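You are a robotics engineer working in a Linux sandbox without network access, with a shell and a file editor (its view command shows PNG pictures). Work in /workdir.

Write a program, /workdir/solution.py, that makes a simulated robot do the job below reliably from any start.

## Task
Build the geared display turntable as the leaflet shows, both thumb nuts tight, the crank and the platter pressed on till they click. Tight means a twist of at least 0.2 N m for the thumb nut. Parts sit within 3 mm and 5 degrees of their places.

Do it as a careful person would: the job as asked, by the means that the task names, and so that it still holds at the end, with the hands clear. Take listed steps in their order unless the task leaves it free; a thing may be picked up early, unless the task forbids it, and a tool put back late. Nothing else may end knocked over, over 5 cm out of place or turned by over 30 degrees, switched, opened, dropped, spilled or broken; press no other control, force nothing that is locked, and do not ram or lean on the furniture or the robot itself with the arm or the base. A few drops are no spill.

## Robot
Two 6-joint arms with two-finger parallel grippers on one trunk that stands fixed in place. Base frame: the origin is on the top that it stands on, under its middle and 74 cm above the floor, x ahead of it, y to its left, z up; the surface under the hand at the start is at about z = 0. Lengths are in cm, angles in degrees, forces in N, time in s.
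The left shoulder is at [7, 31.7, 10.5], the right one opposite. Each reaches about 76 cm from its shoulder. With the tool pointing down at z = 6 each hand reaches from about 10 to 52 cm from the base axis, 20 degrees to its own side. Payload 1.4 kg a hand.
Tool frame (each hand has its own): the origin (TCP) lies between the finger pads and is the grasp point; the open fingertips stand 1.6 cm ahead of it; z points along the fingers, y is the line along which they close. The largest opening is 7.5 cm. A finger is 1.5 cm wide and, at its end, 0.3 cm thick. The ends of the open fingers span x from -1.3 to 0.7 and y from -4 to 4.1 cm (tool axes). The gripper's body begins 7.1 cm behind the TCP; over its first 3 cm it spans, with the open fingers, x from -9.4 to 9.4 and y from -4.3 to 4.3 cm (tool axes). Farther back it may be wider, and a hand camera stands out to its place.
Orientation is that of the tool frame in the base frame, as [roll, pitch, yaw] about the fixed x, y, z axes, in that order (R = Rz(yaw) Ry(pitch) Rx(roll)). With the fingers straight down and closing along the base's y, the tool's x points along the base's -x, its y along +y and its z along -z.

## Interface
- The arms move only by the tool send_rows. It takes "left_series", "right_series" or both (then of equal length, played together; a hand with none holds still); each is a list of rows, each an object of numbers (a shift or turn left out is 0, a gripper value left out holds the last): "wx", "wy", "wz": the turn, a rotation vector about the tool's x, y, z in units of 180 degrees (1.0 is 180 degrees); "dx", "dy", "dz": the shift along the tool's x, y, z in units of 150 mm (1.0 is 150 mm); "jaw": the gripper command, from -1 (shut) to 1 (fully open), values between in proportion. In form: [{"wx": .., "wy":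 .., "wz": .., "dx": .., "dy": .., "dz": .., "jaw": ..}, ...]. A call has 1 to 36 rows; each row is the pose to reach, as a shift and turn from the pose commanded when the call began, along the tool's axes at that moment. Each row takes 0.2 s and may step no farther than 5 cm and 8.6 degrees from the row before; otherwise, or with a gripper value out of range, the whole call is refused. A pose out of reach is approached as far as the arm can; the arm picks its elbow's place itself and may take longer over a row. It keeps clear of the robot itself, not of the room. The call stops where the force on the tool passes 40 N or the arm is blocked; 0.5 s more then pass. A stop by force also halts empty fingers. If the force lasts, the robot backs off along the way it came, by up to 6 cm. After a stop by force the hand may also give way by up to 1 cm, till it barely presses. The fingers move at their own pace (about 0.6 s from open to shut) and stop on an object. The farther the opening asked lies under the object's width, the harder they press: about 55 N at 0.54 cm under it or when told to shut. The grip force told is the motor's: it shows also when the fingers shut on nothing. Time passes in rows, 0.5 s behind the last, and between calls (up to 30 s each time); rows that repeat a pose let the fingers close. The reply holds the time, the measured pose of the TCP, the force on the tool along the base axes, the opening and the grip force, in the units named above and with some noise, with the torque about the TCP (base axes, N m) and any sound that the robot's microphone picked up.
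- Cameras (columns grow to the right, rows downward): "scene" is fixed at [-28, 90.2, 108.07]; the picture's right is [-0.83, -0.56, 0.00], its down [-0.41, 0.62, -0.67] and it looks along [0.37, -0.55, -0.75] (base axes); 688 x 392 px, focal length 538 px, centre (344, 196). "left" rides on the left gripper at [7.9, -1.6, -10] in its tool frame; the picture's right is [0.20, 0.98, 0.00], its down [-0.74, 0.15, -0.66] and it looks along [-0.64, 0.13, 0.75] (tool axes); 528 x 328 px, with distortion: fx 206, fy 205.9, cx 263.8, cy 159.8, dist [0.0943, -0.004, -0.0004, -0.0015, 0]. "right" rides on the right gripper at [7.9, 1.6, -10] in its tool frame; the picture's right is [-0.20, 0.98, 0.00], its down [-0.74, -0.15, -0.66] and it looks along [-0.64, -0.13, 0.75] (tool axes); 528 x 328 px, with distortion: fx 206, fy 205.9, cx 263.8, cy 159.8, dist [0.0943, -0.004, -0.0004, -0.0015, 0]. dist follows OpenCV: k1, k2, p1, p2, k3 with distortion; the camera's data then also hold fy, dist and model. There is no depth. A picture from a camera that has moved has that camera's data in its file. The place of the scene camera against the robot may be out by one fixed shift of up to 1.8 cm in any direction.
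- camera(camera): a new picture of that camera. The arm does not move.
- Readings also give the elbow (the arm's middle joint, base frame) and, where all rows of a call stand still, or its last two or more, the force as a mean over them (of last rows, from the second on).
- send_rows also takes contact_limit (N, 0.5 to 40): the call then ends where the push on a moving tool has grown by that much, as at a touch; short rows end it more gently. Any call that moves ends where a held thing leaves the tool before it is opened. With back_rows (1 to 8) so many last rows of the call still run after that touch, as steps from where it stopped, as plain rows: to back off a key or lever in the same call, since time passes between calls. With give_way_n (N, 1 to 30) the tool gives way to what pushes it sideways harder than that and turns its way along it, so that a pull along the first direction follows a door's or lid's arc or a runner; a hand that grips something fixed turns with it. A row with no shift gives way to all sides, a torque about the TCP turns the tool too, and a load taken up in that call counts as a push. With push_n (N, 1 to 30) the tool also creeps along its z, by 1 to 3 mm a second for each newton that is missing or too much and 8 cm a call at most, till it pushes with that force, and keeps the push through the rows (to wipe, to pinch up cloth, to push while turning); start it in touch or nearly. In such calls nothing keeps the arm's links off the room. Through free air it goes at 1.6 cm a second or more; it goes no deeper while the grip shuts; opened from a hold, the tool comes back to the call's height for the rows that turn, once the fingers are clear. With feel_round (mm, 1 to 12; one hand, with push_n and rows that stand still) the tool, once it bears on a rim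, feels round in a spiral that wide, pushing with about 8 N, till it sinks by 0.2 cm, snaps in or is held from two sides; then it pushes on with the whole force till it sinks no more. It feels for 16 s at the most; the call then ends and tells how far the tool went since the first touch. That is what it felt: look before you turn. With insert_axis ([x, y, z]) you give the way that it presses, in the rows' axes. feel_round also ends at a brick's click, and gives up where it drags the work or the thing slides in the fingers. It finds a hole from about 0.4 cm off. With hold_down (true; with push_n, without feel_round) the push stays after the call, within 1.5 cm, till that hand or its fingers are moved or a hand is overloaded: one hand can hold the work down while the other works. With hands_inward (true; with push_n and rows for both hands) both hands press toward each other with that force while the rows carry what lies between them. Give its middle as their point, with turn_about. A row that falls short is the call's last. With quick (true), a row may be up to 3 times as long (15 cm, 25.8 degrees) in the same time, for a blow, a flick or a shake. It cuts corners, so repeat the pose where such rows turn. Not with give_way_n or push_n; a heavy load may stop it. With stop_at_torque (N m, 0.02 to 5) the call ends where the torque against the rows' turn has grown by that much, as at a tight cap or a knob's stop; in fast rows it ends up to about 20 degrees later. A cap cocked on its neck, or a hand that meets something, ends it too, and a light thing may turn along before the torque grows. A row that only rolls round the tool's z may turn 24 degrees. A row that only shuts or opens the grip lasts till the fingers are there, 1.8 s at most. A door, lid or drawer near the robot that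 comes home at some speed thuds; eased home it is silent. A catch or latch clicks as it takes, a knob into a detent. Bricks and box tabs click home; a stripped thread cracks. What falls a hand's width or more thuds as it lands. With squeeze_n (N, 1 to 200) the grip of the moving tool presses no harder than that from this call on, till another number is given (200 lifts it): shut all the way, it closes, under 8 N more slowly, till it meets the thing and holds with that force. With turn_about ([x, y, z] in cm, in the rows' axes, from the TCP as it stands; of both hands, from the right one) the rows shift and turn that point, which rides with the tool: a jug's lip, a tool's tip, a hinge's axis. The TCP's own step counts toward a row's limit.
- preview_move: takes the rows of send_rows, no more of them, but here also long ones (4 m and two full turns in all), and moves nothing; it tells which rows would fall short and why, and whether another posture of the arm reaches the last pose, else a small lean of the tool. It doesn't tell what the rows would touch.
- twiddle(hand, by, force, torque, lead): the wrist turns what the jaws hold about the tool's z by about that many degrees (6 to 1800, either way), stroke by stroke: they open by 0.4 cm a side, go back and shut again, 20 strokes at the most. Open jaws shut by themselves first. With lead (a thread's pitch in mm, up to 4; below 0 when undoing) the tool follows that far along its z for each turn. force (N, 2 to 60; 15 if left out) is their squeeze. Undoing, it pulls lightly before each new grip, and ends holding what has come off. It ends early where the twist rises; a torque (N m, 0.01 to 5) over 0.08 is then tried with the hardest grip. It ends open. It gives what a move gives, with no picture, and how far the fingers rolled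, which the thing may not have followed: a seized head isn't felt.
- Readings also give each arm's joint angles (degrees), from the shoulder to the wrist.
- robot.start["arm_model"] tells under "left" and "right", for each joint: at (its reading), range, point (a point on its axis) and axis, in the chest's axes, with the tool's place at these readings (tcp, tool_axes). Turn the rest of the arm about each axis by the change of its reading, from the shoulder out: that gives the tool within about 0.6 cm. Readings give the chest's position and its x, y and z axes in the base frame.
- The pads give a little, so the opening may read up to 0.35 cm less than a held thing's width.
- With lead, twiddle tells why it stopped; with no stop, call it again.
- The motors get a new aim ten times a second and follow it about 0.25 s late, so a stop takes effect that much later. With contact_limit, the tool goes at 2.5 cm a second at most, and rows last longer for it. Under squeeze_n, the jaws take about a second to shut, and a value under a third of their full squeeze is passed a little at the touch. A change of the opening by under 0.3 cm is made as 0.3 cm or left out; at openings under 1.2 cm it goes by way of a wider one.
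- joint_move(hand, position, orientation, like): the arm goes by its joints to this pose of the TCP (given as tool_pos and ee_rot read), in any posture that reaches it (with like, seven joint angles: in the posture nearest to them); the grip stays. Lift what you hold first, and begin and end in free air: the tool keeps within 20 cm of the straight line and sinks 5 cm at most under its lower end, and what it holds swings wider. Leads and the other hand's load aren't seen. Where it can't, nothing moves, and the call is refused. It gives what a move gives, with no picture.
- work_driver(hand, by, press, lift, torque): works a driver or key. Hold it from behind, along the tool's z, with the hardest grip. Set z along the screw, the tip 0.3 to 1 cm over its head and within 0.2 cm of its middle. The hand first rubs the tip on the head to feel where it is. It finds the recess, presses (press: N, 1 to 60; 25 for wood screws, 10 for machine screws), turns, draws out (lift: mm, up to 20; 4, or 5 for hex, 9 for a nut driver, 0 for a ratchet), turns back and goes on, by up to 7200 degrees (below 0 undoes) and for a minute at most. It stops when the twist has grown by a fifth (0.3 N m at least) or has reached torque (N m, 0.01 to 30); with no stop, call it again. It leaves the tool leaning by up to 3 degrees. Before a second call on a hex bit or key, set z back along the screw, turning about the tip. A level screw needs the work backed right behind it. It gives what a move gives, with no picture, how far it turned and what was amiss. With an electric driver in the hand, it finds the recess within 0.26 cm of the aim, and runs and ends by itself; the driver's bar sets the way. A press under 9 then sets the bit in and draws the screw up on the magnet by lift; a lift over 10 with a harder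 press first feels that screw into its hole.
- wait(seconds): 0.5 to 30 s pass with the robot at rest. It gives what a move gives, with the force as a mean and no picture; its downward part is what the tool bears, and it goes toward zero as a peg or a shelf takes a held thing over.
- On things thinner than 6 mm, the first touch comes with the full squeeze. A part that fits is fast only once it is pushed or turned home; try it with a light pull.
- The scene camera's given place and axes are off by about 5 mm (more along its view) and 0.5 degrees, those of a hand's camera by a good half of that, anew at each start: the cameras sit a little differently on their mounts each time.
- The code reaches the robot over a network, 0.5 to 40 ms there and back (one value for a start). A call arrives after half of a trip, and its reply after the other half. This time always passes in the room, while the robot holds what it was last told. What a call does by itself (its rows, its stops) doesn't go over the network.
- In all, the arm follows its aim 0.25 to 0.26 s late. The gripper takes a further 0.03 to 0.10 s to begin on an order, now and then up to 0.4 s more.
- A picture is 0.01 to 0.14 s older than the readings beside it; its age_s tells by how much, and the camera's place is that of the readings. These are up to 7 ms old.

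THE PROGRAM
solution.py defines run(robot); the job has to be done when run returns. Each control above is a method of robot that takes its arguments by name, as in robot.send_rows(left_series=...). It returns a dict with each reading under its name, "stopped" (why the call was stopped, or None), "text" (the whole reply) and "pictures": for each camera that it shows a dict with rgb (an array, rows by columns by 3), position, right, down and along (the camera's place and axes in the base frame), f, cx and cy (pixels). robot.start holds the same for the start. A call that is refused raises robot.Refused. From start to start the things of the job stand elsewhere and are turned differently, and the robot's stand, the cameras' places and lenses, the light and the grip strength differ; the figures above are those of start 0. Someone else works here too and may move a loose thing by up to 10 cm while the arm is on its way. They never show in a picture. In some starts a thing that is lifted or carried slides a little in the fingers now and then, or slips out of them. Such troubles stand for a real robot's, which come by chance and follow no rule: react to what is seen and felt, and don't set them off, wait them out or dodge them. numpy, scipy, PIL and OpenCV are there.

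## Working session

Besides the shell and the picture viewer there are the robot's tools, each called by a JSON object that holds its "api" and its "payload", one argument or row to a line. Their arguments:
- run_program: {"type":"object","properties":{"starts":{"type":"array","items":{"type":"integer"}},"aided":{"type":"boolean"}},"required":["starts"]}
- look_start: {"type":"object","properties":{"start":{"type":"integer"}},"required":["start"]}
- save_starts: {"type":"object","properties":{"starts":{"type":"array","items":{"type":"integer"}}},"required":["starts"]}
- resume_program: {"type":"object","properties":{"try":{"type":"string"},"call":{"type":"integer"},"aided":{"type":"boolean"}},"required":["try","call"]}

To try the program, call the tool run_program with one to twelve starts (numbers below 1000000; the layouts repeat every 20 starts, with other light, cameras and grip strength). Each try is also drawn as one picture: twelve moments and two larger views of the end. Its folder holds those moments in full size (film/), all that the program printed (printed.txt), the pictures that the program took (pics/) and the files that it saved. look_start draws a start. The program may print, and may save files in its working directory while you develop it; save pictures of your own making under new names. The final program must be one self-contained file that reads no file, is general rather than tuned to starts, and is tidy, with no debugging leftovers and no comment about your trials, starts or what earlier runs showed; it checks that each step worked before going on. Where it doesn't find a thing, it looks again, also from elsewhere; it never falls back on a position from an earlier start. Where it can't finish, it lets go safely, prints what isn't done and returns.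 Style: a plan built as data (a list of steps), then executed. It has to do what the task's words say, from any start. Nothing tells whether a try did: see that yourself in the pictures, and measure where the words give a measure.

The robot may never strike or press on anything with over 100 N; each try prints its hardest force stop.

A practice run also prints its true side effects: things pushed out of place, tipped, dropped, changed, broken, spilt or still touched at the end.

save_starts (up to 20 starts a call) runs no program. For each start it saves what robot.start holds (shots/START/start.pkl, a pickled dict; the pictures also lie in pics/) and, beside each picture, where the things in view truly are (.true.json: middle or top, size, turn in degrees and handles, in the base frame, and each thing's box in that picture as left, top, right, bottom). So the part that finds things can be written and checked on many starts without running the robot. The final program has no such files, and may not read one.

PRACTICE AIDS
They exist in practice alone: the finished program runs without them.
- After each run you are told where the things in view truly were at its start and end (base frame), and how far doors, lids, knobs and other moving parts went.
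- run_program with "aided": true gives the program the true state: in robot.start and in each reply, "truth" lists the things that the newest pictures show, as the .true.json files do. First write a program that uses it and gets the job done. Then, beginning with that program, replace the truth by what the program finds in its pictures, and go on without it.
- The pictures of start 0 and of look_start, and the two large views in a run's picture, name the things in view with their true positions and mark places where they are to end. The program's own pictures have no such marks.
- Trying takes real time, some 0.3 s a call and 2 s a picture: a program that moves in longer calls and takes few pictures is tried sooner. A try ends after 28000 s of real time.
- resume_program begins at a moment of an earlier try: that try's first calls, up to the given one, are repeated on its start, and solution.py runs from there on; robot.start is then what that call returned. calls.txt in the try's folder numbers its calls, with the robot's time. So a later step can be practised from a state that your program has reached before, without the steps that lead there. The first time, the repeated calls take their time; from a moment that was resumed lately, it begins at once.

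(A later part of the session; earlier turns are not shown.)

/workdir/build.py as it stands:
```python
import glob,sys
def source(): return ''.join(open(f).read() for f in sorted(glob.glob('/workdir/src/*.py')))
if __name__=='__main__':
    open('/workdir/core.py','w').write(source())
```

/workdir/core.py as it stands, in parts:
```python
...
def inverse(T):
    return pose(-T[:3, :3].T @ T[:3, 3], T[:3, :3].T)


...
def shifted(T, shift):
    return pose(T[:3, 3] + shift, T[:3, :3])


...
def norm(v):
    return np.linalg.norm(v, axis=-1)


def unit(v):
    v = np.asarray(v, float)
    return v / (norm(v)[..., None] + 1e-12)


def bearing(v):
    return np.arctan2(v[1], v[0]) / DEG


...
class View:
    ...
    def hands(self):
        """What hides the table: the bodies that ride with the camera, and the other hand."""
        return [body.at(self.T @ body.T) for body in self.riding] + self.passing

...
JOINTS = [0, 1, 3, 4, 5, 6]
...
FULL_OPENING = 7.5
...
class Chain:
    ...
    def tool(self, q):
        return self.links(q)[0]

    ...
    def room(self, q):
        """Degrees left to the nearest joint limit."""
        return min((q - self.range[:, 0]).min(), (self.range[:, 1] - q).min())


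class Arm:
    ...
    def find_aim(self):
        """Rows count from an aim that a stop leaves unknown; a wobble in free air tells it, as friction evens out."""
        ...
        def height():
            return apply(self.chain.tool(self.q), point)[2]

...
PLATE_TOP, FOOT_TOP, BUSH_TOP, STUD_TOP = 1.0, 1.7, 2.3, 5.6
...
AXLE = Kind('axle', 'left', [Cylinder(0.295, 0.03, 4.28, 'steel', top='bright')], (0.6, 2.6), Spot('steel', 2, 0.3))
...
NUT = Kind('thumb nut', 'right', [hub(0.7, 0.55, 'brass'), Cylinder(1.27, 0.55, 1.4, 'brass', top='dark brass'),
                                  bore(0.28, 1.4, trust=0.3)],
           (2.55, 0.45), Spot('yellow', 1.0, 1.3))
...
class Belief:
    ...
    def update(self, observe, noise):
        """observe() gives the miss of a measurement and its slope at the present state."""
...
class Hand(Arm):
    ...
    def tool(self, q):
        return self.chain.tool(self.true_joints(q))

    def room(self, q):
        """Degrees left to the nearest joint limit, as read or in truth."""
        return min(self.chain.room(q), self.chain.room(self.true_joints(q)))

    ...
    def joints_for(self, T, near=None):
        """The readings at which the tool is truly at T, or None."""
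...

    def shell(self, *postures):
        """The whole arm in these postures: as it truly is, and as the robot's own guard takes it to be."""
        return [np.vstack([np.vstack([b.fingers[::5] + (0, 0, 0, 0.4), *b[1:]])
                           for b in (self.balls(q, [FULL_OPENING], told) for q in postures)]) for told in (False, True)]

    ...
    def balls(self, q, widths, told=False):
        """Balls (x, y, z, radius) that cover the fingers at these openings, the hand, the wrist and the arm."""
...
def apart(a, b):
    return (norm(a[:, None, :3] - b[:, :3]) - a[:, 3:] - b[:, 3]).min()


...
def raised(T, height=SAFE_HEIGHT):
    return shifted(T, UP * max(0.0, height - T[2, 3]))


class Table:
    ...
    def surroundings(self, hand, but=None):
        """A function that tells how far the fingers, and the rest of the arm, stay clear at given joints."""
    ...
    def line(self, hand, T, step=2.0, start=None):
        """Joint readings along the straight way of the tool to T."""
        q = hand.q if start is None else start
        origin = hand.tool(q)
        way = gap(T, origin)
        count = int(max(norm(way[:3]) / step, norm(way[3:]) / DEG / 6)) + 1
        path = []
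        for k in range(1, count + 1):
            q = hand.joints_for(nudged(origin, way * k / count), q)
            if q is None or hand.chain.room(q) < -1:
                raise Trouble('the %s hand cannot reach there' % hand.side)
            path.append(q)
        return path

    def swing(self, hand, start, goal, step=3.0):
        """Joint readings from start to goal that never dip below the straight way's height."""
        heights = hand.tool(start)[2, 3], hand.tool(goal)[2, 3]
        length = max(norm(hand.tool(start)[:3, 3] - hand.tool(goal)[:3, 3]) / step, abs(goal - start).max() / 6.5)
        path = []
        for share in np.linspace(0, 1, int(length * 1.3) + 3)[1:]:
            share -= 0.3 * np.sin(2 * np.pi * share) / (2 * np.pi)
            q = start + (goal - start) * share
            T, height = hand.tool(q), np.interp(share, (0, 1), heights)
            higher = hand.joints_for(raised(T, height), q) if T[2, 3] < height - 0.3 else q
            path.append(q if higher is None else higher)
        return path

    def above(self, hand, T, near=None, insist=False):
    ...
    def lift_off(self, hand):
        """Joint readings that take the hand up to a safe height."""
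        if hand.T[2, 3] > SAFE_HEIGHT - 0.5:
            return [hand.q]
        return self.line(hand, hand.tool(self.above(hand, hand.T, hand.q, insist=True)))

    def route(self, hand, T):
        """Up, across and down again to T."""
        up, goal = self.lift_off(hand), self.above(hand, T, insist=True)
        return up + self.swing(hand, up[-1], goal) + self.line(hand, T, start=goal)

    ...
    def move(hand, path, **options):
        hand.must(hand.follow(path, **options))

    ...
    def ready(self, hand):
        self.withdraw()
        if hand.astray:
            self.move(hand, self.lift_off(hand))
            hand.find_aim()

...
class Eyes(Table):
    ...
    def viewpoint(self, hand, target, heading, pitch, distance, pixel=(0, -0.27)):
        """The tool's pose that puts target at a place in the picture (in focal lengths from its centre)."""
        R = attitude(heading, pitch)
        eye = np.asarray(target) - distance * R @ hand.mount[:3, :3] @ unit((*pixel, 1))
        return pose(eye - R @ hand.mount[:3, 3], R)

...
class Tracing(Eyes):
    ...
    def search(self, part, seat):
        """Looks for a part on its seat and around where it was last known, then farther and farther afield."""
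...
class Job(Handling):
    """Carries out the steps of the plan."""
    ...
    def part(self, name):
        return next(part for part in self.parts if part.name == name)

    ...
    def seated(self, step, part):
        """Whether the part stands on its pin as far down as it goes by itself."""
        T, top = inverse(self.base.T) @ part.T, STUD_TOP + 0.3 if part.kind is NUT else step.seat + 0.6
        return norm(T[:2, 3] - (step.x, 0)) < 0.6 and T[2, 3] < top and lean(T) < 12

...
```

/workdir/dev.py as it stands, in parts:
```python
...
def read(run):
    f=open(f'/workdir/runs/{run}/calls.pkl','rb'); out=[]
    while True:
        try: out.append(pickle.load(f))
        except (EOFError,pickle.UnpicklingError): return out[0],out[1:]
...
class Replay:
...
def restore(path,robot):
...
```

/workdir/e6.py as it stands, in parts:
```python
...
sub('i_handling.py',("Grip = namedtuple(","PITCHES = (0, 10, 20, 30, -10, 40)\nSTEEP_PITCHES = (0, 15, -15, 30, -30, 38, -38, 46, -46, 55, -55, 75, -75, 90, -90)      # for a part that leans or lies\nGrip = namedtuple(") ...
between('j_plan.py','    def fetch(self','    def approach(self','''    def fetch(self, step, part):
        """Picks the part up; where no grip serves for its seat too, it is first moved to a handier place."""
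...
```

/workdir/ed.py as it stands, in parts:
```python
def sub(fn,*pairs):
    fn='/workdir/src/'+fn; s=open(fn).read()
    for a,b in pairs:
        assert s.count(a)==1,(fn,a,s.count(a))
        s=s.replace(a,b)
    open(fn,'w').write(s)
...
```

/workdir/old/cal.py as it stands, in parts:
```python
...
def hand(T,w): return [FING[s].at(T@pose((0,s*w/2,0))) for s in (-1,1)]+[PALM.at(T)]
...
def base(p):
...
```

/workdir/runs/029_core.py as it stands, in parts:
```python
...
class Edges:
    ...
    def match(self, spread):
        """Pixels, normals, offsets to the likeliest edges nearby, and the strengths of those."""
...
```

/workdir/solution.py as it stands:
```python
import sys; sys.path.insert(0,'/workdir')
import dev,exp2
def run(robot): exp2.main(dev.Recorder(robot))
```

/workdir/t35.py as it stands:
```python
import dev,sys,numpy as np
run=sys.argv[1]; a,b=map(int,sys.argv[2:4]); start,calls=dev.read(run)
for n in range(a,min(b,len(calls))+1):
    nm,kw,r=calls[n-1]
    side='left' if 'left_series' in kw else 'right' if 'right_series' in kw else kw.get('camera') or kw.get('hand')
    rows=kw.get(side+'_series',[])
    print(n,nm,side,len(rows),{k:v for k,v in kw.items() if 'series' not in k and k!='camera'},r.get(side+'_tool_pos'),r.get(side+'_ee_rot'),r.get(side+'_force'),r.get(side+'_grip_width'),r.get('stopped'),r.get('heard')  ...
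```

```bash
cd /workdir && cat runs/029_start67/printed.txt | head -30; cat runs/029_start67/log.txt | tail -30; python t35.py 029_start67 70 95; python - <<'E'
import dev
s,c=dev.read('029_start67')
for n,(nm,kw,r) in enumerate(c,1):
    if 'out of reach' in r.get('text',''): print(n,r['text'][:700],r['left_joint angles'])
E
```

```text
red axle: forced drop at [23.88, 29.02, 13.94]
red axle: the left hand was stopped: out of reach
red axle: the left hand was stopped: out of reach
red axle: the left hand was stopped: out of reach
red axle: the left hand was stopped: out of reach
red axle: the left hand was stopped: out of reach
GAVE UP 0
END 134 234 46
surveyed 54 []
STEP 0 red axle 54 171 42
  grip 2 ('left', [0.0, 0.0, 2.6], 0, 3.3, -64.55)
   stands 56 True [21.85, 30.87, 0.76] 0.21 err [0.55, 0.07, -0.1]
   stands 58 True [21.88, 30.84, 0.75] 0.58 err [0.6, 0.02, -0.11]
   stands 60 True [21.91, 30.82, 0.74] 0.98 err [0.64, -0.01, -0.12]
  pick 54 67 0.47
  study 76 87 TROUBLE the left hand was stopped: out of reach
  search 76 87 TROUBLE the left hand was stopped: out of reach
  study 93 104 TROUBLE the left hand was stopped: out of reach
  search 93 104 TROUBLE the left hand was stopped: out of reach
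  study 110 113 TROUBLE the left hand was stopped: out of reach
  search 110 113 TROUBLE the left hand was stopped: out of reach
  study 119 120 TROUBLE the left hand was stopped: out of reach
  search 119 120 TROUBLE the left hand was stopped: out of reach
  study 126 127 TROUBLE the left hand was stopped: out of reach
  search 126 127 TROUBLE the left hand was stopped: out of reach
70 send_rows left 3 {} [23.52, 28.96, 13.78] [-177.6, -0.1, 179.8] [-1.8, 1.0, -1.0] 0.0 None 
71 send_rows left 2 {} [23.53, 28.96, 13.78] [-177.6, -0.1, 179.8] [-1.7, 0.9, -1.3] 0.0 None 
72 send_rows left 2 {} [23.65, 28.88, 13.86] [-177.6, 0.1, 179.5] [-1.6, 0.2, -1.8] 2.0 None 
73 send_rows left 3 {} [23.78, 28.85, 13.89] [-177.5, 0.0, 179.5] [-2.9, 0.0, -0.9] 2.0 None 
74 send_rows right 2 {} [27.0, -42.87, 13.55] [179.0, 15.4, 146.6] [0.8, -0.1, -0.5] 7.49 None 
75 send_rows right 2 {} [27.0, -42.87, 13.55] [179.0, 15.4, 146.6] [0.3, 0.6, -0.7] 7.49 None 
76 send_rows right 3 {} [27.01, -42.87, 13.53] [179.0, 15.3, 146.6] [0.0, 0.8, -0.1] 7.49 None 
77 send_rows left 3 {} [23.96, 28.83, 13.93] [-177.6, 0.1, 179.5] [-1.8, 0.6, -1.5] 2.0 None 
78 send_rows left 2 {} [24.64, 28.37, 14.22] [-179.5, -1.1, 178.6] [-2.4, 1.8, -1.7] 2.0 None 
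79 send_rows left 2 {} [24.58, 28.98, 13.92] [-176.2, 2.8, 179.2] [1.2, -1.5, 1.2] 2.0 None 
80 send_rows left 2 {} [24.6, 28.4, 14.2] [-179.6, -0.9, 178.6] [-2.8, 1.5, -2.2] 2.0 None 
81 send_rows left 2 {} [24.57, 28.96, 13.99] [-176.3, 3.0, 179.2] [2.1, -0.9, 1.7] 2.0 None 
82 send_rows left 2 {} [24.72, 28.35, 14.3] [-179.5, -0.6, 178.4] [-3.3, 0.8, -2.1] 2.0 None 
83 send_rows left 12 {} [17.46, 28.22, 15.56] [-177.6, 6.0, 179.8] [-1.4, -0.1, -2.7] 7.49 None 
84 camera left 0 {} None None None None None 
85 send_rows left 17 {} [15.33, 24.75, 13.86] [179.9, 17.0, -156.6] [-1.6, -0.3, -2.4] 7.49 None 
86 camera left 0 {} None None None None None 
87 send_rows left 27 {} [14.23, 28.95, 13.86] [-176.6, 15.0, 178.1] [0.7, -1.5, 1.7] 7.49 None 
88 send_rows left 2 {} [14.22, 28.83, 13.86] [-176.3, 15.0, 178.3] [0.1, 2.1, -0.3] 7.49 None 
89 send_rows left 2 {} [14.21, 28.77, 13.86] [-176.2, 15.0, 178.5] [0.3, 1.6, 0.4] 7.49 None 
90 send_rows left 3 {} [14.19, 28.64, 13.88] [-176.1, 14.9, 178.7] [-0.9, 1.0, 0.4] 7.49 None 
91 send_rows right 2 {} [27.06, -42.9, 13.59] [179.0, 15.4, 146.6] [-1.4, 0.7, 0.1] 7.49 None 
92 send_rows right 2 {} [27.06, -42.91, 13.6] [179.0, 15.5, 146.6] [-0.9, 0.2, -1.3] 7.49 None 
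93 send_rows right 3 {} [27.06, -42.91, 13.6] [179.0, 15.5, 146.6] [0.0, 0.5, 0.5] 7.49 None 
94 send_rows left 3 {} [14.19, 28.54, 13.88] [-175.9, 14.8, 179.4] [0.5, 1.8, -0.2] 7.49 None 
95 send_rows left 2 {} [14.11, 28.52, 14.18] [-177.3, 12.6, 179.7] [-0.2, 1.8, -2.0] 7.49 None 
87 clock: 222.8
left_tool_pos: [14.23, 28.95, 13.86]
left_ee_rot: [-176.6, 15.0, 178.1]
left_force: [0.7, -1.5, 1.7]
left_ft_torque: [0.03, 0.06, 0.03]
left_grip_width: 7.49
left_grasp_force: 0.1
left_joint angles: [0.5, -46.3, 0.0, 128.1, 83.3, 86.2, -1.3]
left_elbow: [-11.1, 30.11, 28.71]
left hand out of reach, approached as far as the arm can: row 14 (row 14: the arm would meet the robot's body; short by 0.5 cm and 4.0 degrees)
right_tool_pos: [27.05, -42.9, 13.58]
right_ee_rot: [179.0, 15.4, 146.6]
right_force: [-1.2, 0.9, 0.4]
right_ft_torque: [0.03, -0.01, 0.0]
right_grip_width: 7.49
right_grasp_force: 0.1
right_joint angles: [-32.2, -10.2, 0.0, 110.7, 64.0, 89.3, 1.1]
right_elbow: [3.8, [0.5, -46.3, 0.0, 128.1, 83.3, 86.2, -1.3]
104 clock: 244.9
left_tool_pos: [14.39, 29.09, 14.14]
left_ee_rot: [-176.4, 15.5, 176.9]
left_force: [0.6, -2.1, 1.5]
left_ft_torque: [0.03, 0.05, 0.07]
left_grip_width: 7.49
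left_grasp_force: 0.1
left_joint angles: [-1.1, -46.1, 0.0, 127.4, 83.4, 85.3, -4.0]
left_elbow: [-11.01, 29.7, 28.81]
left hand out of reach, approached as far as the arm can: row 14 (row 14: the arm would meet the robot's body; short by 0.3 cm and 2.0 degrees)
right_tool_pos: [27.08, -42.92, 13.62]
right_ee_rot: [179.0, 15.5, 146.6]
right_force: [-0.7, -0.5, -0.2]
right_ft_torque: [0.02, 0.03, 0.01]
right_grip_width: 7.49
right_grasp_force: 0.1
right_joint angles: [-32.2, -10.1, 0.0, 110.6, 64.0, 89.3, 1.1]
right_elbow: [ [-1.1, -46.1, 0.0, 127.4, 83.4, 85.3, -4.0]
113 clock: 253.7
left_tool_pos: [14.24, 29.26, 14.34]
left_ee_rot: [-176.6, 15.9, 176.3]
left_force: [0.6, -1.8, 1.4]
left_ft_torque: [0.03, 0.1, 0.03]
left_grip_width: 7.49
left_grasp_force: 0.0
left_joint angles: [-2.1, -46.5, 0.0, 127.0, 84.0, 85.0, -5.5]
left_elbow: [-11.09, 29.4, 28.71]
left hand out of reach, approached as far as the arm can: row 1 (row 1: the arm would meet the robot's body; short by 0.5 cm and 2.0 degrees)
right_tool_pos: [27.1, -42.94, 13.63]
right_ee_rot: [179.0, 15.5, 146.6]
right_force: [-0.7, 0.6, -1.4]
right_ft_torque: [-0.02, 0.03, 0.0]
right_grip_width: 7.49
right_grasp_force: 0.0
right_joint angles: [-32.2, -10.1, 0.0, 110.5, 64.0, 89.3, 1.1]
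right_elbow: [3.8,  [-2.1, -46.5, 0.0, 127.0, 84.0, 85.0, -5.5]
114 clock: 254.5
left_tool_pos: [14.46, 29.19, 14.31]
left_ee_rot: [-176.4, 16.7, 175.6]
left_force: [-0.1, -2.0, 2.4]
left_ft_torque: [0.04, 0.0, 0.01]
left_grip_width: 7.49
left_grasp_force: 0.0
left_joint angles: [-2.1, -46.7, 0.0, 127.2, 83.3, 84.6, -6.2]
left_elbow: [-11.21, 29.41, 28.58]
left hand out of reach, approached as far as the arm can: row 1 (row 1: the arm would meet the robot's body; short by 0.6 cm and 3.0 degrees)
right_tool_pos: [27.1, -42.94, 13.63]
right_ee_rot: [179.0, 15.5, 146.6]
right_force: [-1.2, 0.4, -1.0]
right_ft_torque: [-0.04, 0.01, 0.0]
right_grip_width: 7.49
right_grasp_force: 0.0
right_joint angles: [-32.2, -10.1, 0.0, 110.5, 64.0, 89.3, 1.1]
right_elbow: [3.8 [-2.1, -46.7, 0.0, 127.2, 83.3, 84.6, -6.2]
116 clock: 256.1
left_tool_pos: [14.44, 29.16, 14.25]
left_ee_rot: [-176.2, 16.9, 175.6]
left_force: [1.0, -1.5, 2.1]
left_ft_torque: [0.02, 0.04, 0.05]
left_grip_width: 7.49
left_grasp_force: 0.0
left_joint angles: [-2.4, -47.0, 0.0, 127.4, 83.3, 84.2, -6.5]
left_elbow: [-11.32, 29.3, 28.51]
left hand out of reach, approached as far as the arm can: row 1 (row 1: the arm would meet the robot's body; short by 0.6 cm and 4.0 degrees)
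right_tool_pos: [27.1, -42.94, 13.64]
right_ee_rot: [179.0, 15.5, 146.6]
right_force: [-1.5, 0.9, 0.1]
right_ft_torque: [0.0, 0.02, 0.0]
right_grip_width: 7.49
right_grasp_force: 0.1
right_joint angles: [-32.2, -10.1, 0.0, 110.5, 64.0, 89.3, 1.1]
right_elbow: [3.8, -2 [-2.4, -47.0, 0.0, 127.4, 83.3, 84.2, -6.5]
120 clock: 259.9
left_tool_pos: [14.44, 29.16, 14.23]
left_ee_rot: [-176.1, 16.9, 175.6]
left_force: [0.4, -1.6, 2.1]
left_ft_torque: [0.05, 0.04, 0.03]
left_grip_width: 7.49
left_grasp_force: 0.0
left_joint angles: [-2.4, -47.0, 0.0, 127.5, 83.3, 84.2, -6.6]
left_elbow: [-11.32, 29.3, 28.51]
left hand out of reach, approached as far as the arm can: row 1 (row 1: the arm would meet the robot's body; short by 0.7 cm and 5.0 degrees)
right_tool_pos: [27.11, -42.95, 13.65]
right_ee_rot: [179.0, 15.6, 146.6]
right_force: [0.3, 1.0, -0.1]
right_ft_torque: [0.03, 0.01, 0.01]
right_grip_width: 7.49
right_grasp_force: 0.0
right_joint angles: [-32.2, -10.1, 0.0, 110.5, 64.0, 89.3, 1.1]
right_elbow: [3.8, [-2.4, -47.0, 0.0, 127.5, 83.3, 84.2, -6.6]
121 clock: 260.6
left_tool_pos: [14.43, 29.16, 14.22]
left_ee_rot: [-176.1, 16.8, 175.6]
left_force: [1.4, -1.9, 2.6]
left_ft_torque: [0.0, 0.03, 0.05]
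left_grip_width: 7.49
left_grasp_force: 0.1
left_joint angles: [-2.4, -47.0, 0.0, 127.5, 83.2, 84.2, -6.6]
left_elbow: [-11.32, 29.3, 28.51]
left hand out of reach, approached as far as the arm can: row 1 (row 1: the arm would meet the robot's body; short by 0.7 cm and 5.0 degrees)
right_tool_pos: [27.11, -42.95, 13.65]
right_ee_rot: [179.0, 15.6, 146.6]
right_force: [-1.0, -0.9, 0.5]
right_ft_torque: [0.02, 0.02, -0.04]
right_grip_width: 7.49
right_grasp_force: 0.0
right_joint angles: [-32.2, -10.1, 0.0, 110.5, 64.0, 89.3, 1.1]
right_elbow: [3.8 [-2.4, -47.0, 0.0, 127.5, 83.2, 84.2, -6.6]
123 clock: 262.3
left_tool_pos: [14.43, 29.16, 14.21]
left_ee_rot: [-176.1, 16.8, 175.6]
left_force: [1.5, -0.5, 2.4]
left_ft_torque: [0.02, 0.06, 0.03]
left_grip_width: 7.49
left_grasp_force: 0.0
left_joint angles: [-2.4, -47.0, 0.0, 127.5, 83.2, 84.2, -6.6]
left_elbow: [-11.32, 29.3, 28.51]
left hand out of reach, approached as far as the arm can: row 1 (row 1: the arm would meet the robot's body; short by 0.7 cm and 5.0 degrees)
right_tool_pos: [27.12, -42.95, 13.65]
right_ee_rot: [179.0, 15.6, 146.6]
right_force: [-0.1, 0.8, -0.7]
right_ft_torque: [0.03, -0.02, -0.02]
right_grip_width: 7.49
right_grasp_force: 0.1
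right_joint angles: [-32.2, -10.1, 0.0, 110.5, 64.0, 89.3, 1.1]
right_elbow: [3 [-2.4, -47.0, 0.0, 127.5, 83.2, 84.2, -6.6]
127 clock: 266.1
left_tool_pos: [14.43, 29.17, 14.2]
left_ee_rot: [-176.1, 16.8, 175.6]
left_force: [-0.4, -1.5, 0.7]
left_ft_torque: [0.04, 0.04, 0.05]
left_grip_width: 7.49
left_grasp_force: 0.1
left_joint angles: [-2.5, -47.0, 0.0, 127.6, 83.2, 84.2, -6.6]
left_elbow: [-11.32, 29.3, 28.51]
left hand out of reach, approached as far as the arm can: row 1 (row 1: the arm would meet the robot's body; short by 0.8 cm and 5.0 degrees)
right_tool_pos: [27.14, -42.97, 13.64]
right_ee_rot: [179.0, 15.6, 146.6]
right_force: [-1.4, 1.5, -0.2]
right_ft_torque: [-0.01, -0.02, 0.02]
right_grip_width: 7.49
right_grasp_force: 0.1
right_joint angles: [-32.2, -10.1, 0.0, 110.4, 64.0, 89.3, 1.1]
right_elbow: [3 [-2.5, -47.0, 0.0, 127.6, 83.2, 84.2, -6.6]
128 clock: 266.8
left_tool_pos: [14.43, 29.17, 14.2]
left_ee_rot: [-176.1, 16.8, 175.6]
left_force: [0.4, -0.9, 1.4]
left_ft_torque: [0.01, 0.09, 0.02]
left_grip_width: 7.49
left_grasp_force: 0.0
left_joint angles: [-2.5, -47.0, 0.0, 127.6, 83.2, 84.2, -6.6]
left_elbow: [-11.32, 29.3, 28.51]
left hand out of reach, approached as far as the arm can: row 1 (row 1: the arm would meet the robot's body; short by 0.7 cm and 5.0 degrees)
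right_tool_pos: [27.14, -42.97, 13.65]
right_ee_rot: [179.0, 15.6, 146.6]
right_force: [-0.8, 0.4, -0.8]
right_ft_torque: [-0.01, -0.04, 0.02]
right_grip_width: 7.49
right_grasp_force: 0.0
right_joint angles: [-32.2, -10.1, 0.0, 110.4, 64.0, 89.3, 1.1]
right_elbow: [3. [-2.5, -47.0, 0.0, 127.6, 83.2, 84.2, -6.6]
130 clock: 268.5
left_tool_pos: [14.43, 29.17, 14.19]
left_ee_rot: [-176.1, 16.8, 175.7]
left_force: [1.5, -1.0, 0.9]
left_ft_torque: [-0.01, 0.05, 0.05]
left_grip_width: 7.49
left_grasp_force: 0.0
left_joint angles: [-2.5, -47.0, 0.0, 127.6, 83.2, 84.2, -6.6]
left_elbow: [-11.3, 29.2, 28.49]
left hand out of reach, approached as far as the arm can: row 1 (row 1: the arm would meet the robot's body; short by 0.8 cm and 5.0 degrees)
right_tool_pos: [27.15, -42.97, 13.65]
right_ee_rot: [179.0, 15.6, 146.6]
right_force: [-0.5, 1.1, -1.0]
right_ft_torque: [-0.01, -0.02, -0.02]
right_grip_width: 7.49
right_grasp_force: 0.0
right_joint angles: [-32.2, -10.1, 0.0, 110.4, 64.0, 89.3, 1.1]
right_elbow: [ [-2.5, -47.0, 0.0, 127.6, 83.2, 84.2, -6.6]
134 clock: 272.2
left_tool_pos: [14.42, 29.17, 14.17]
left_ee_rot: [-176.1, 16.8, 175.7]
left_force: [-0.6, -1.2, 1.2]
left_ft_torque: [0.03, 0.06, 0.08]
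left_grip_width: 7.49
left_grasp_force: 0.1
left_joint angles: [-2.5, -47.0, 0.0, 127.6, 83.2, 84.1, -6.6]
left_elbow: [-11.3, 29.2, 28.49]
left hand out of reach, approached as far as the arm can: row 1 (row 1: the arm would meet the robot's body; short by 0.7 cm and 5.0 degrees)
right_tool_pos: [27.16, -42.98, 13.66]
right_ee_rot: [179.0, 15.6, 146.6]
right_force: [-0.4, 1.2, 0.2]
right_ft_torque: [-0.01, 0.0, 0.02]
right_grip_width: 7.49
right_grasp_force: 0.0
right_joint angles: [-32.2, -10.1, 0.0, 110.4, 64.0, 89.3, 1.1]
right_elbow: [3.8, [-2.5, -47.0, 0.0, 127.6, 83.2, 84.1, -6.6]
```

```bash
cd /workdir && cat > t52.py <<'E'
import dev,core,numpy as np,glob,re
from core import *
for run in ['029_start67','029_start68','029_start65','029_start69','029_start64']:
    R=dev.Replay(run); W=core.Job(R,core.PLAN)
    out=[]
    for n,(nm,kw,r) in enumerate(R.calls,1):
        if nm!='send_rows': continue
        side='left' if 'left_series' in kw else 'right'; h=W.hands[side]
        q=np.array(r[side+'_joint angles'])[JOINTS]
        b=h.balls(q,[r[side+'_grip_width']],True)
        m=re.search(r'\(row \d+: (.*?);',r['text'])
        out.append((min(apart(b.fingers,b.upper_arm),apart(b.hand,b.upper_arm)),apart(b.fingers,b.upper_arm),apart(b.hand,b.upper_arm),norm((h.chain.tool(q)[:3,3]-h.shoulder)[:2]),n,side,m and m[1],q.round(0).tolist()))
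    out.sort()
    print(run,h.shoulder)
    bad=[o for o in out if o[6]]
    for o in bad[:1]+bad[-2:]: print(' BAD',np.round(o[1:4],1),o[4:])
    for o in [o for o in out if not o[6]][:2]+[o for o in out if not o[6]][40:41]: print(' ok ',np.round(o[1:4],1),o[4:])
E
python t52.py
```

```text
029_start67 [ 6.01 30.    6.4 ]
 BAD [2.8 0.4 8.5] (127, 'left', "the arm would meet the robot's body", [-2.0, -47.0, 128.0, 83.0, 84.0, -7.0])
 BAD [2.7 0.5 8.3] (113, 'left', "the arm would meet the robot's body", [-2.0, -46.0, 127.0, 84.0, 85.0, -6.0])
 BAD [2.7 0.5 8.4] (104, 'left', "the arm would meet the robot's body", [-1.0, -46.0, 127.0, 83.0, 85.0, -4.0])
 ok  [1.9 0.  8.4] (98, 'left', None, [0.0, -48.0, 130.0, 82.0, 85.0, 1.0])
 ok  [2.  0.  8.5] (96, 'left', None, [1.0, -48.0, 130.0, 82.0, 85.0, 1.0])
 ok  [11.6  5.6 18.6] (79, 'left', None, [0.0, -12.0, 112.0, 77.0, 86.0, -1.0])
029_start68 [ 6.01 29.97  6.41]
 BAD [1.9 0.7 8.3] (246, 'left', "the arm would meet the robot's body", [2.0, -41.0, 127.0, 85.0, 82.0, -4.0])
 BAD [1.9 0.7 8.3] (246, 'left', "the arm would meet the robot's body", [2.0, -41.0, 127.0, 85.0, 82.0, -4.0])
 BAD [2.  0.7 8.3] (231, 'left', "the arm would meet the robot's body", [1.0, -41.0, 126.0, 86.0, 82.0, -6.0])
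 ok  [2.  0.3 9.1] (257, 'left', None, [2.0, -43.0, 128.0, 82.0, 81.0, -0.0])
 ok  [2.1 0.4 9.1] (255, 'left', None, [2.0, -42.0, 128.0, 82.0, 81.0, 0.0])
 ok  [ 3.2  7.5 13.4] (244, 'left', None, [25.0, -29.0, 123.0, 83.0, 96.0, 61.0])
029_start65 [ 6.01 29.99  6.41]
 ok  [ 1.8  2.5 14.4] (66, 'right', None, [-18.0, -32.0, 139.0, 80.0, 43.0, -97.0])
 ok  [11.6  3.4 19. ] (59, 'left', None, [31.0, -8.0, 129.0, 56.0, 91.0, 3.0])
 ok  [16.4  7.9 23.1] (28, 'right', None, [-34.0, -11.0, 111.0, 68.0, 90.0, -1.0])
029_start69 [  6.01 -30.     6.4 ]
 ok  [ 2.   1.3 11.4] (58, 'left', None, [-21.0, -27.0, 143.0, 66.0, 88.0, 45.0])
 ok  [ 2.2  1.4 11.5] (60, 'left', None, [-21.0, -26.0, 143.0, 66.0, 88.0, 45.0])
 ok  [14.6  7.  21. ] (3, 'left', None, [-2.0, -8.0, 103.0, 80.0, 89.0, -3.0])
029_start64 [  6.   -30.     6.41]
 ok  [ 6.9  2.3 17.3] (348, 'right', None, [-19.0, -37.0, 137.0, 68.0, 42.0, -72.0])
 ok  [ 8.1  2.7 18.3] (511, 'left', None, [21.0, -24.0, 143.0, 47.0, 105.0, 44.0])
 ok  [17.4  6.3 26.1] (339, 'left', None, [8.0, -8.0, 132.0, 36.0, 90.0, -3.0])
```

```bash
cd /workdir && cat ed.py && cp -r src old/src_029 && python - <<'E'
from ed import *
sub('src/g_motion.py',
("""            higher = hand.joints_for(raised(T, height), q) if T[2, 3] < height - 0.3 else q
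            path.append(q if higher is None else higher)
        return path
""","""            higher = hand.joints_for(raised(T, height), q) if T[2, 3] < height - 0.3 else q
            path.append(hand.stretched(q if higher is None else higher, need))
        return path
"""),
("""        path = []
        for share in np.linspace(0, 1, int(length * 1.3) + 3)[1:]:""","""        need, path = min(2.0, hand.elbow_room(start), hand.elbow_room(goal)), []
        for share in np.linspace(0, 1, int(length * 1.3) + 3)[1:]:"""),
("""        \"\"\"Joint readings from start to goal that never dip below the straight way's height.\"\"\"""",
"""        \"\"\"Joint readings from start to goal that neither dip below the straight way's height nor graze the own arm.\"\"\""""),
("""            self.move(hand, self.lift_off(hand))
            hand.find_aim()""","""            way = self.lift_off(hand)
            self.move(hand, way[:-1] + [hand.stretched(way[-1], 3.0)])
            hand.find_aim()"""))
sub('src/f_belief.py',
("""    def shell(self, *postures):""","""    def elbow_room(self, q):
        \"\"\"The room between the hand and its own upper arm, as the robot's guard takes it to be.\"\"\"
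        balls = self.balls(q, [FULL_OPENING], told=True)
        return apart(balls.hand, balls.upper_arm)

    def stretched(self, q, need):
        \"\"\"The posture q, with the tool moved outward until the hand has that much room.\"\"\"
        for _ in range(12):
            T = self.tool(q)
            outward = unit((T[:3, 3] - self.shoulder) * (1, 1, 0))
            farther = self.joints_for(shifted(T, 0.7 * outward), q) if self.elbow_room(q) < need - 0.01 else None
            if farther is None:
                break
            q = farther
        return q

    def shell(self, *postures):"""))
E
python build.py && cat > t53.py <<'E'
import dev,core,numpy as np
from core import *
R=dev.Replay('029_start67'); W=dev.restore('runs/029_start67/state0.pkl',R)
h=W.hands['left']
r=R.calls[85-1][2]; W.link.reading.update(r); h.read()
for target in ([23.88,29.02,1],[20,27,1],[16,20,1]):
  target=np.array(target,float)
  for swing in (50,-50,0,80,-80):
    for distance, pitch, less in itertools.product((29, 26, 23), (8, 20, 32), (1, 0.5)):
        T = W.viewpoint(h, target, bearing(target - h.shoulder) + swing * less, pitch, distance)
        q = h.joints_for(T)
        if q is not None and h.chain.room(q) > 3 and T[2, 3] > 11 and min(W.surroundings(h)(q, FULL_OPENING)) > 2.5:
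            way=W.route(h,T); print(target,swing,T[:3,3],np.round([h.elbow_room(q) for q in way],1), abs(np.diff(way,axis=0)).max().round(1)); h.q=q; break
E
python t53.py
```

```text
def sub(fn,*pairs):
    fn='/workdir/src/'+fn; s=open(fn).read()
    for a,b in pairs:
        assert s.count(a)==1,(fn,a,s.count(a))
        s=s.replace(a,b)
    open(fn,'w').write(s)
def between(fn,a,b,new):
    """replaces from the start of a up to the start of b (b None: the end)"""
    fn='/workdir/src/'+fn; s=open(fn).read(); assert s.count(a)==1,(a,s.count(a)); i=s.index(a); j=len(s) if b is None else s.index(b,i+1)
    open(fn,'w').write(s[:i]+new+s[j:])Traceback (most recent call last):
  File "<stdin>", line 2, in <module>
  File "/workdir/ed.py", line 2, in sub
    fn='/workdir/src/'+fn; s=open(fn).read()
                             ~~~~^^^^
FileNotFoundError: [Errno 2] No such file or directory: '/workdir/src/src/g_motion.py'
Traceback (most recent call last):
  File "/workdir/t53.py", line 13, in <module>
    way=W.route(h,T); print(target,swing,T[:3,3],np.round([h.elbow_room(q) for q in way],1), abs(np.diff(way,axis=0)).max().round(1)); h.q=q; break
                                                           ^^^^^^^^^^^^
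AttributeError: 'Hand' object has no attribute 'elbow_room'
```

```bash
cd /workdir && python - <<'E'
from ed import *
sub('g_motion.py',
("""            higher = hand.joints_for(raised(T, height), q) if T[2, 3] < height - 0.3 else q
            path.append(q if higher is None else higher)
        return path
""","""            higher = hand.joints_for(raised(T, height), q) if T[2, 3] < height - 0.3 else q
            path.append(hand.stretched(q if higher is None else higher, need))
        return path
"""),
("""        path = []
        for share in np.linspace(0, 1, int(length * 1.3) + 3)[1:]:""","""        need, path = min(2.0, hand.elbow_room(start), hand.elbow_room(goal)), []
        for share in np.linspace(0, 1, int(length * 1.3) + 3)[1:]:"""),
("""        \"\"\"Joint readings from start to goal that never dip below the straight way's height.\"\"\"""",
"""        \"\"\"Joint readings from start to goal that neither dip below the straight way's height nor graze the own arm.\"\"\""""),
("""            self.move(hand, self.lift_off(hand))
            hand.find_aim()""","""            way = self.lift_off(hand)
            self.move(hand, way[:-1] + [hand.stretched(way[-1], 3.0)])
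            hand.find_aim()"""))
sub('f_belief.py',
("""    def shell(self, *postures):""","""    def elbow_room(self, q):
        \"\"\"The room between the hand and its own upper arm, as the robot's guard takes it to be.\"\"\"
        balls = self.balls(q, [FULL_OPENING], told=True)
        return apart(balls.hand, balls.upper_arm)

    def stretched(self, q, need):
        \"\"\"The posture q, with the tool moved outward until the hand has that much room.\"\"\"
        for _ in range(12):
            T = self.tool(q)
            outward = unit((T[:3, 3] - self.shoulder) * (1, 1, 0))
            farther = self.joints_for(shifted(T, 0.7 * outward), q) if self.elbow_room(q) < need - 0.01 else None
            if farther is None:
                break
            q = farther
        return q

    def shell(self, *postures):"""))
E
python build.py && python t53.py
```

```text
[23.88 29.02  1.  ] 50 [15.75 24.87 14.31] [5.5 5.5 5.5 5.5 5.6 5.7] 3.4
[23.88 29.02  1.  ] -50 [20.76 32.27 13.42] [5.7 5.3 4.9 4.4 4.  3.4 2.8 2.2 2.  2.3 2.2 2.1 2.1 2.2 2.2 2.4 3.1 3.8 4.5 5.3 6.  6.6 7.2 7.7 7.7] 6.4
[23.88 29.02  1.  ] 0 [19.38 28.72 13.42] [7.7 7.2 6.6 6.  5.3 4.5 3.7 3.1 2.6 2.4 2.3 2.4 2.5 2.4 2.3] 5.7
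[23.88 29.02  1.  ] 80 [23.39 24.54 13.42] [ 2.3  2.3  2.4  2.6  2.9  3.3  3.9  4.7  5.7  6.7  7.8  8.9  9.   9.2  9.4  9.6  9.8 10.  10.2 10.4 10.4] 5.9
[23.88 29.02  1.  ] -80 [22.8  33.4  13.42] [10.4 10.2 10.   9.8  9.7  9.5  9.3  9.2  9.1  9.   8.1  7.1  6.2  5.3  4.5  3.7  3.2  2.8  2.8  2.9  2.7  2.8  3.2  3.7  4.5  5.3  6.1  7.   7.8  8.6  8.6  8.7  8.8  8.9  9.   9.2  9.3  9.5  9.4] 6.2
[20. 27.  1.] 50 [16.8  23.82 13.42] [9.4 9.2 9.  8.8 8.6 8.5 8.3 8.1 8.  7.2 6.2 5.2 4.2 3.3 2.5 2.2 2.2 2.1 2.1 2.3 2.1 2.1 2.3 2.9 3.6 4.3 5.  5.6 6.2 6.2 6.1 6.1 6.5 6.7] 6.2
[20. 27.  1.] -50 [14.12 30.76 12.21] [6.7 6.6 6.5 6.4 5.7 5.  4.1 3.3 2.5 2.3 2.2 2.2 2.2 2.1 2.1 2.2 2.3 2.1 2.1 2.2 2.  2.3 2.6 2.9 2.2] 6.1
[20. 27.  1.] 80 [16.3  24.42 13.42] [2.9 2.6 2.3 2.1 2.  2.1 2.2 2.  2.3 2.2 2.2 2.3 2.3 2.2 2.2 2.4 3.1 3.8 4.5 5.1 5.7 6.3 6.3] 6.1
[20. 27.  1.] -80 [16.82 30.2  13.42] [6.3 5.7 5.1 4.4 3.8 3.  2.3 2.2 2.3 2.3 2.2 2.3 2.1 2.3 2.  2.2 2.1 2.7 3.2 3.7 4.1 4.4 4.6] 6.3
[16. 20.  1.] 50 [11.59 19.07 13.42] [4.6 4.  3.5 2.9 2.3 2.1 2.2 2.1 2.2 2.2 2.3 2.2 2.2 2.  2.2 3.  3.8 4.6 5.4 6.  6.  6.  6.  6.4 6.6] 6.4
[16. 20.  1.] 80 [11.49 19.85 13.42] [6.6 6.5 6.3 6.  5.8 6.1 6.3] 3.6
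[16. 20.  1.] -80 [15.07 24.41 13.42] [6.3 5.7 5.1 4.4 3.7 3.  2.3 2.2 2.2 2.2 2.2 2.2 2.1 2.2 2.3 2.1 2.  2.6 3.2 3.6 4.1 4.4 4.5] 6.4
```

```bash
cd /workdir && python - <<'E'
import glob,re,numpy as np
rows={}
for f in sorted(glob.glob('runs/02[6-9]_start*/log.txt')):
    step=None
    for l in open(f):
        if l.startswith('STEP'): step=' '.join(l.split()[2:-3])
        m=re.match(r'\s+let_go \d+ \d+ (\[.*?\]) ([\d.]+)',l)
        if m: rows.setdefault(step,[]).append((eval(m[1]),float(m[2]),f[5:16]))
for k,v in rows.items():
    z=np.array([x[0][2] for x in v]); y=np.array([x[0][1] for x in v]); print(k,len(v),'z',np.sort(z)[[0,len(z)//2,-3,-2,-1]],'|y|',abs(y).max(),'lean',max(x[1] for x in v))
E
grep -n -A12 "STEP [012] " runs/029_start66/log.txt | grep -E "let_go|lower|STEP"
```

```text
red axle 21 z [0.85 0.99 1.13 1.33 1.39] |y| 0.11 lean 2.28
yellow axle 18 z [0.91 1.01 1.09 1.2  1.57] |y| 0.25 lean 6.43
blue axle 17 z [0.89 1.01 1.04 1.05 1.06] |y| 0.07 lean 0.95
yellow gear 17 z [2.28 2.31 2.33 2.35 2.36] |y| 0.05 lean 0.84
red gear 17 z [2.31 2.34 2.37 2.38 2.38] |y| 0.05 lean 0.66
blue gear 17 z [2.29 2.33 2.35 2.35 2.36] |y| 0.05 lean 0.59
first spacer 17 z [1.65 1.72 1.76 1.78 1.82] |y| 0.07 lean 1.01
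second spacer 17 z [1.7  1.73 1.77 1.77 1.78] |y| 0.08 lean 0.91
bridge 14 z [4.17 4.22 4.25 4.25 4.26] |y| 0.09 lean 2.56
first thumb nut 14 z [5.01 5.24 5.25 5.25 5.26] |y| 0.13 lean 2.32
second thumb nut 12 z [5.18 5.21 5.24 5.26 5.26] |y| 0.04 lean 1.92
crank 12 z [5.21 5.44 5.47 5.5  5.68] |y| 0.14 lean 3.66
platter 12 z [6.35 6.43 6.48 6.53 6.55] |y| 0.12 lean 0.83
2:STEP 0 red axle 54 172 42
18:STEP 1 yellow axle 94 235 52
42:STEP 2 blue axle 185 379 82
```

```bash
cd /workdir && python - <<'E'
from ed import *
sub('j_plan.py',("""        T, top = inverse(self.base.T) @ part.T, STUD_TOP + 0.3 if part.kind is NUT else step.seat + 0.6
""","""        T, top = inverse(self.base.T) @ part.T, step.seat + {NUT: 1.2, AXLE: 1.0}.get(part.kind, 0.6)
"""))
E
python build.py && cp core.py solution.py && cp core.py runs/030_core.py && python -c "import solution"
```

```text
(no output)
```

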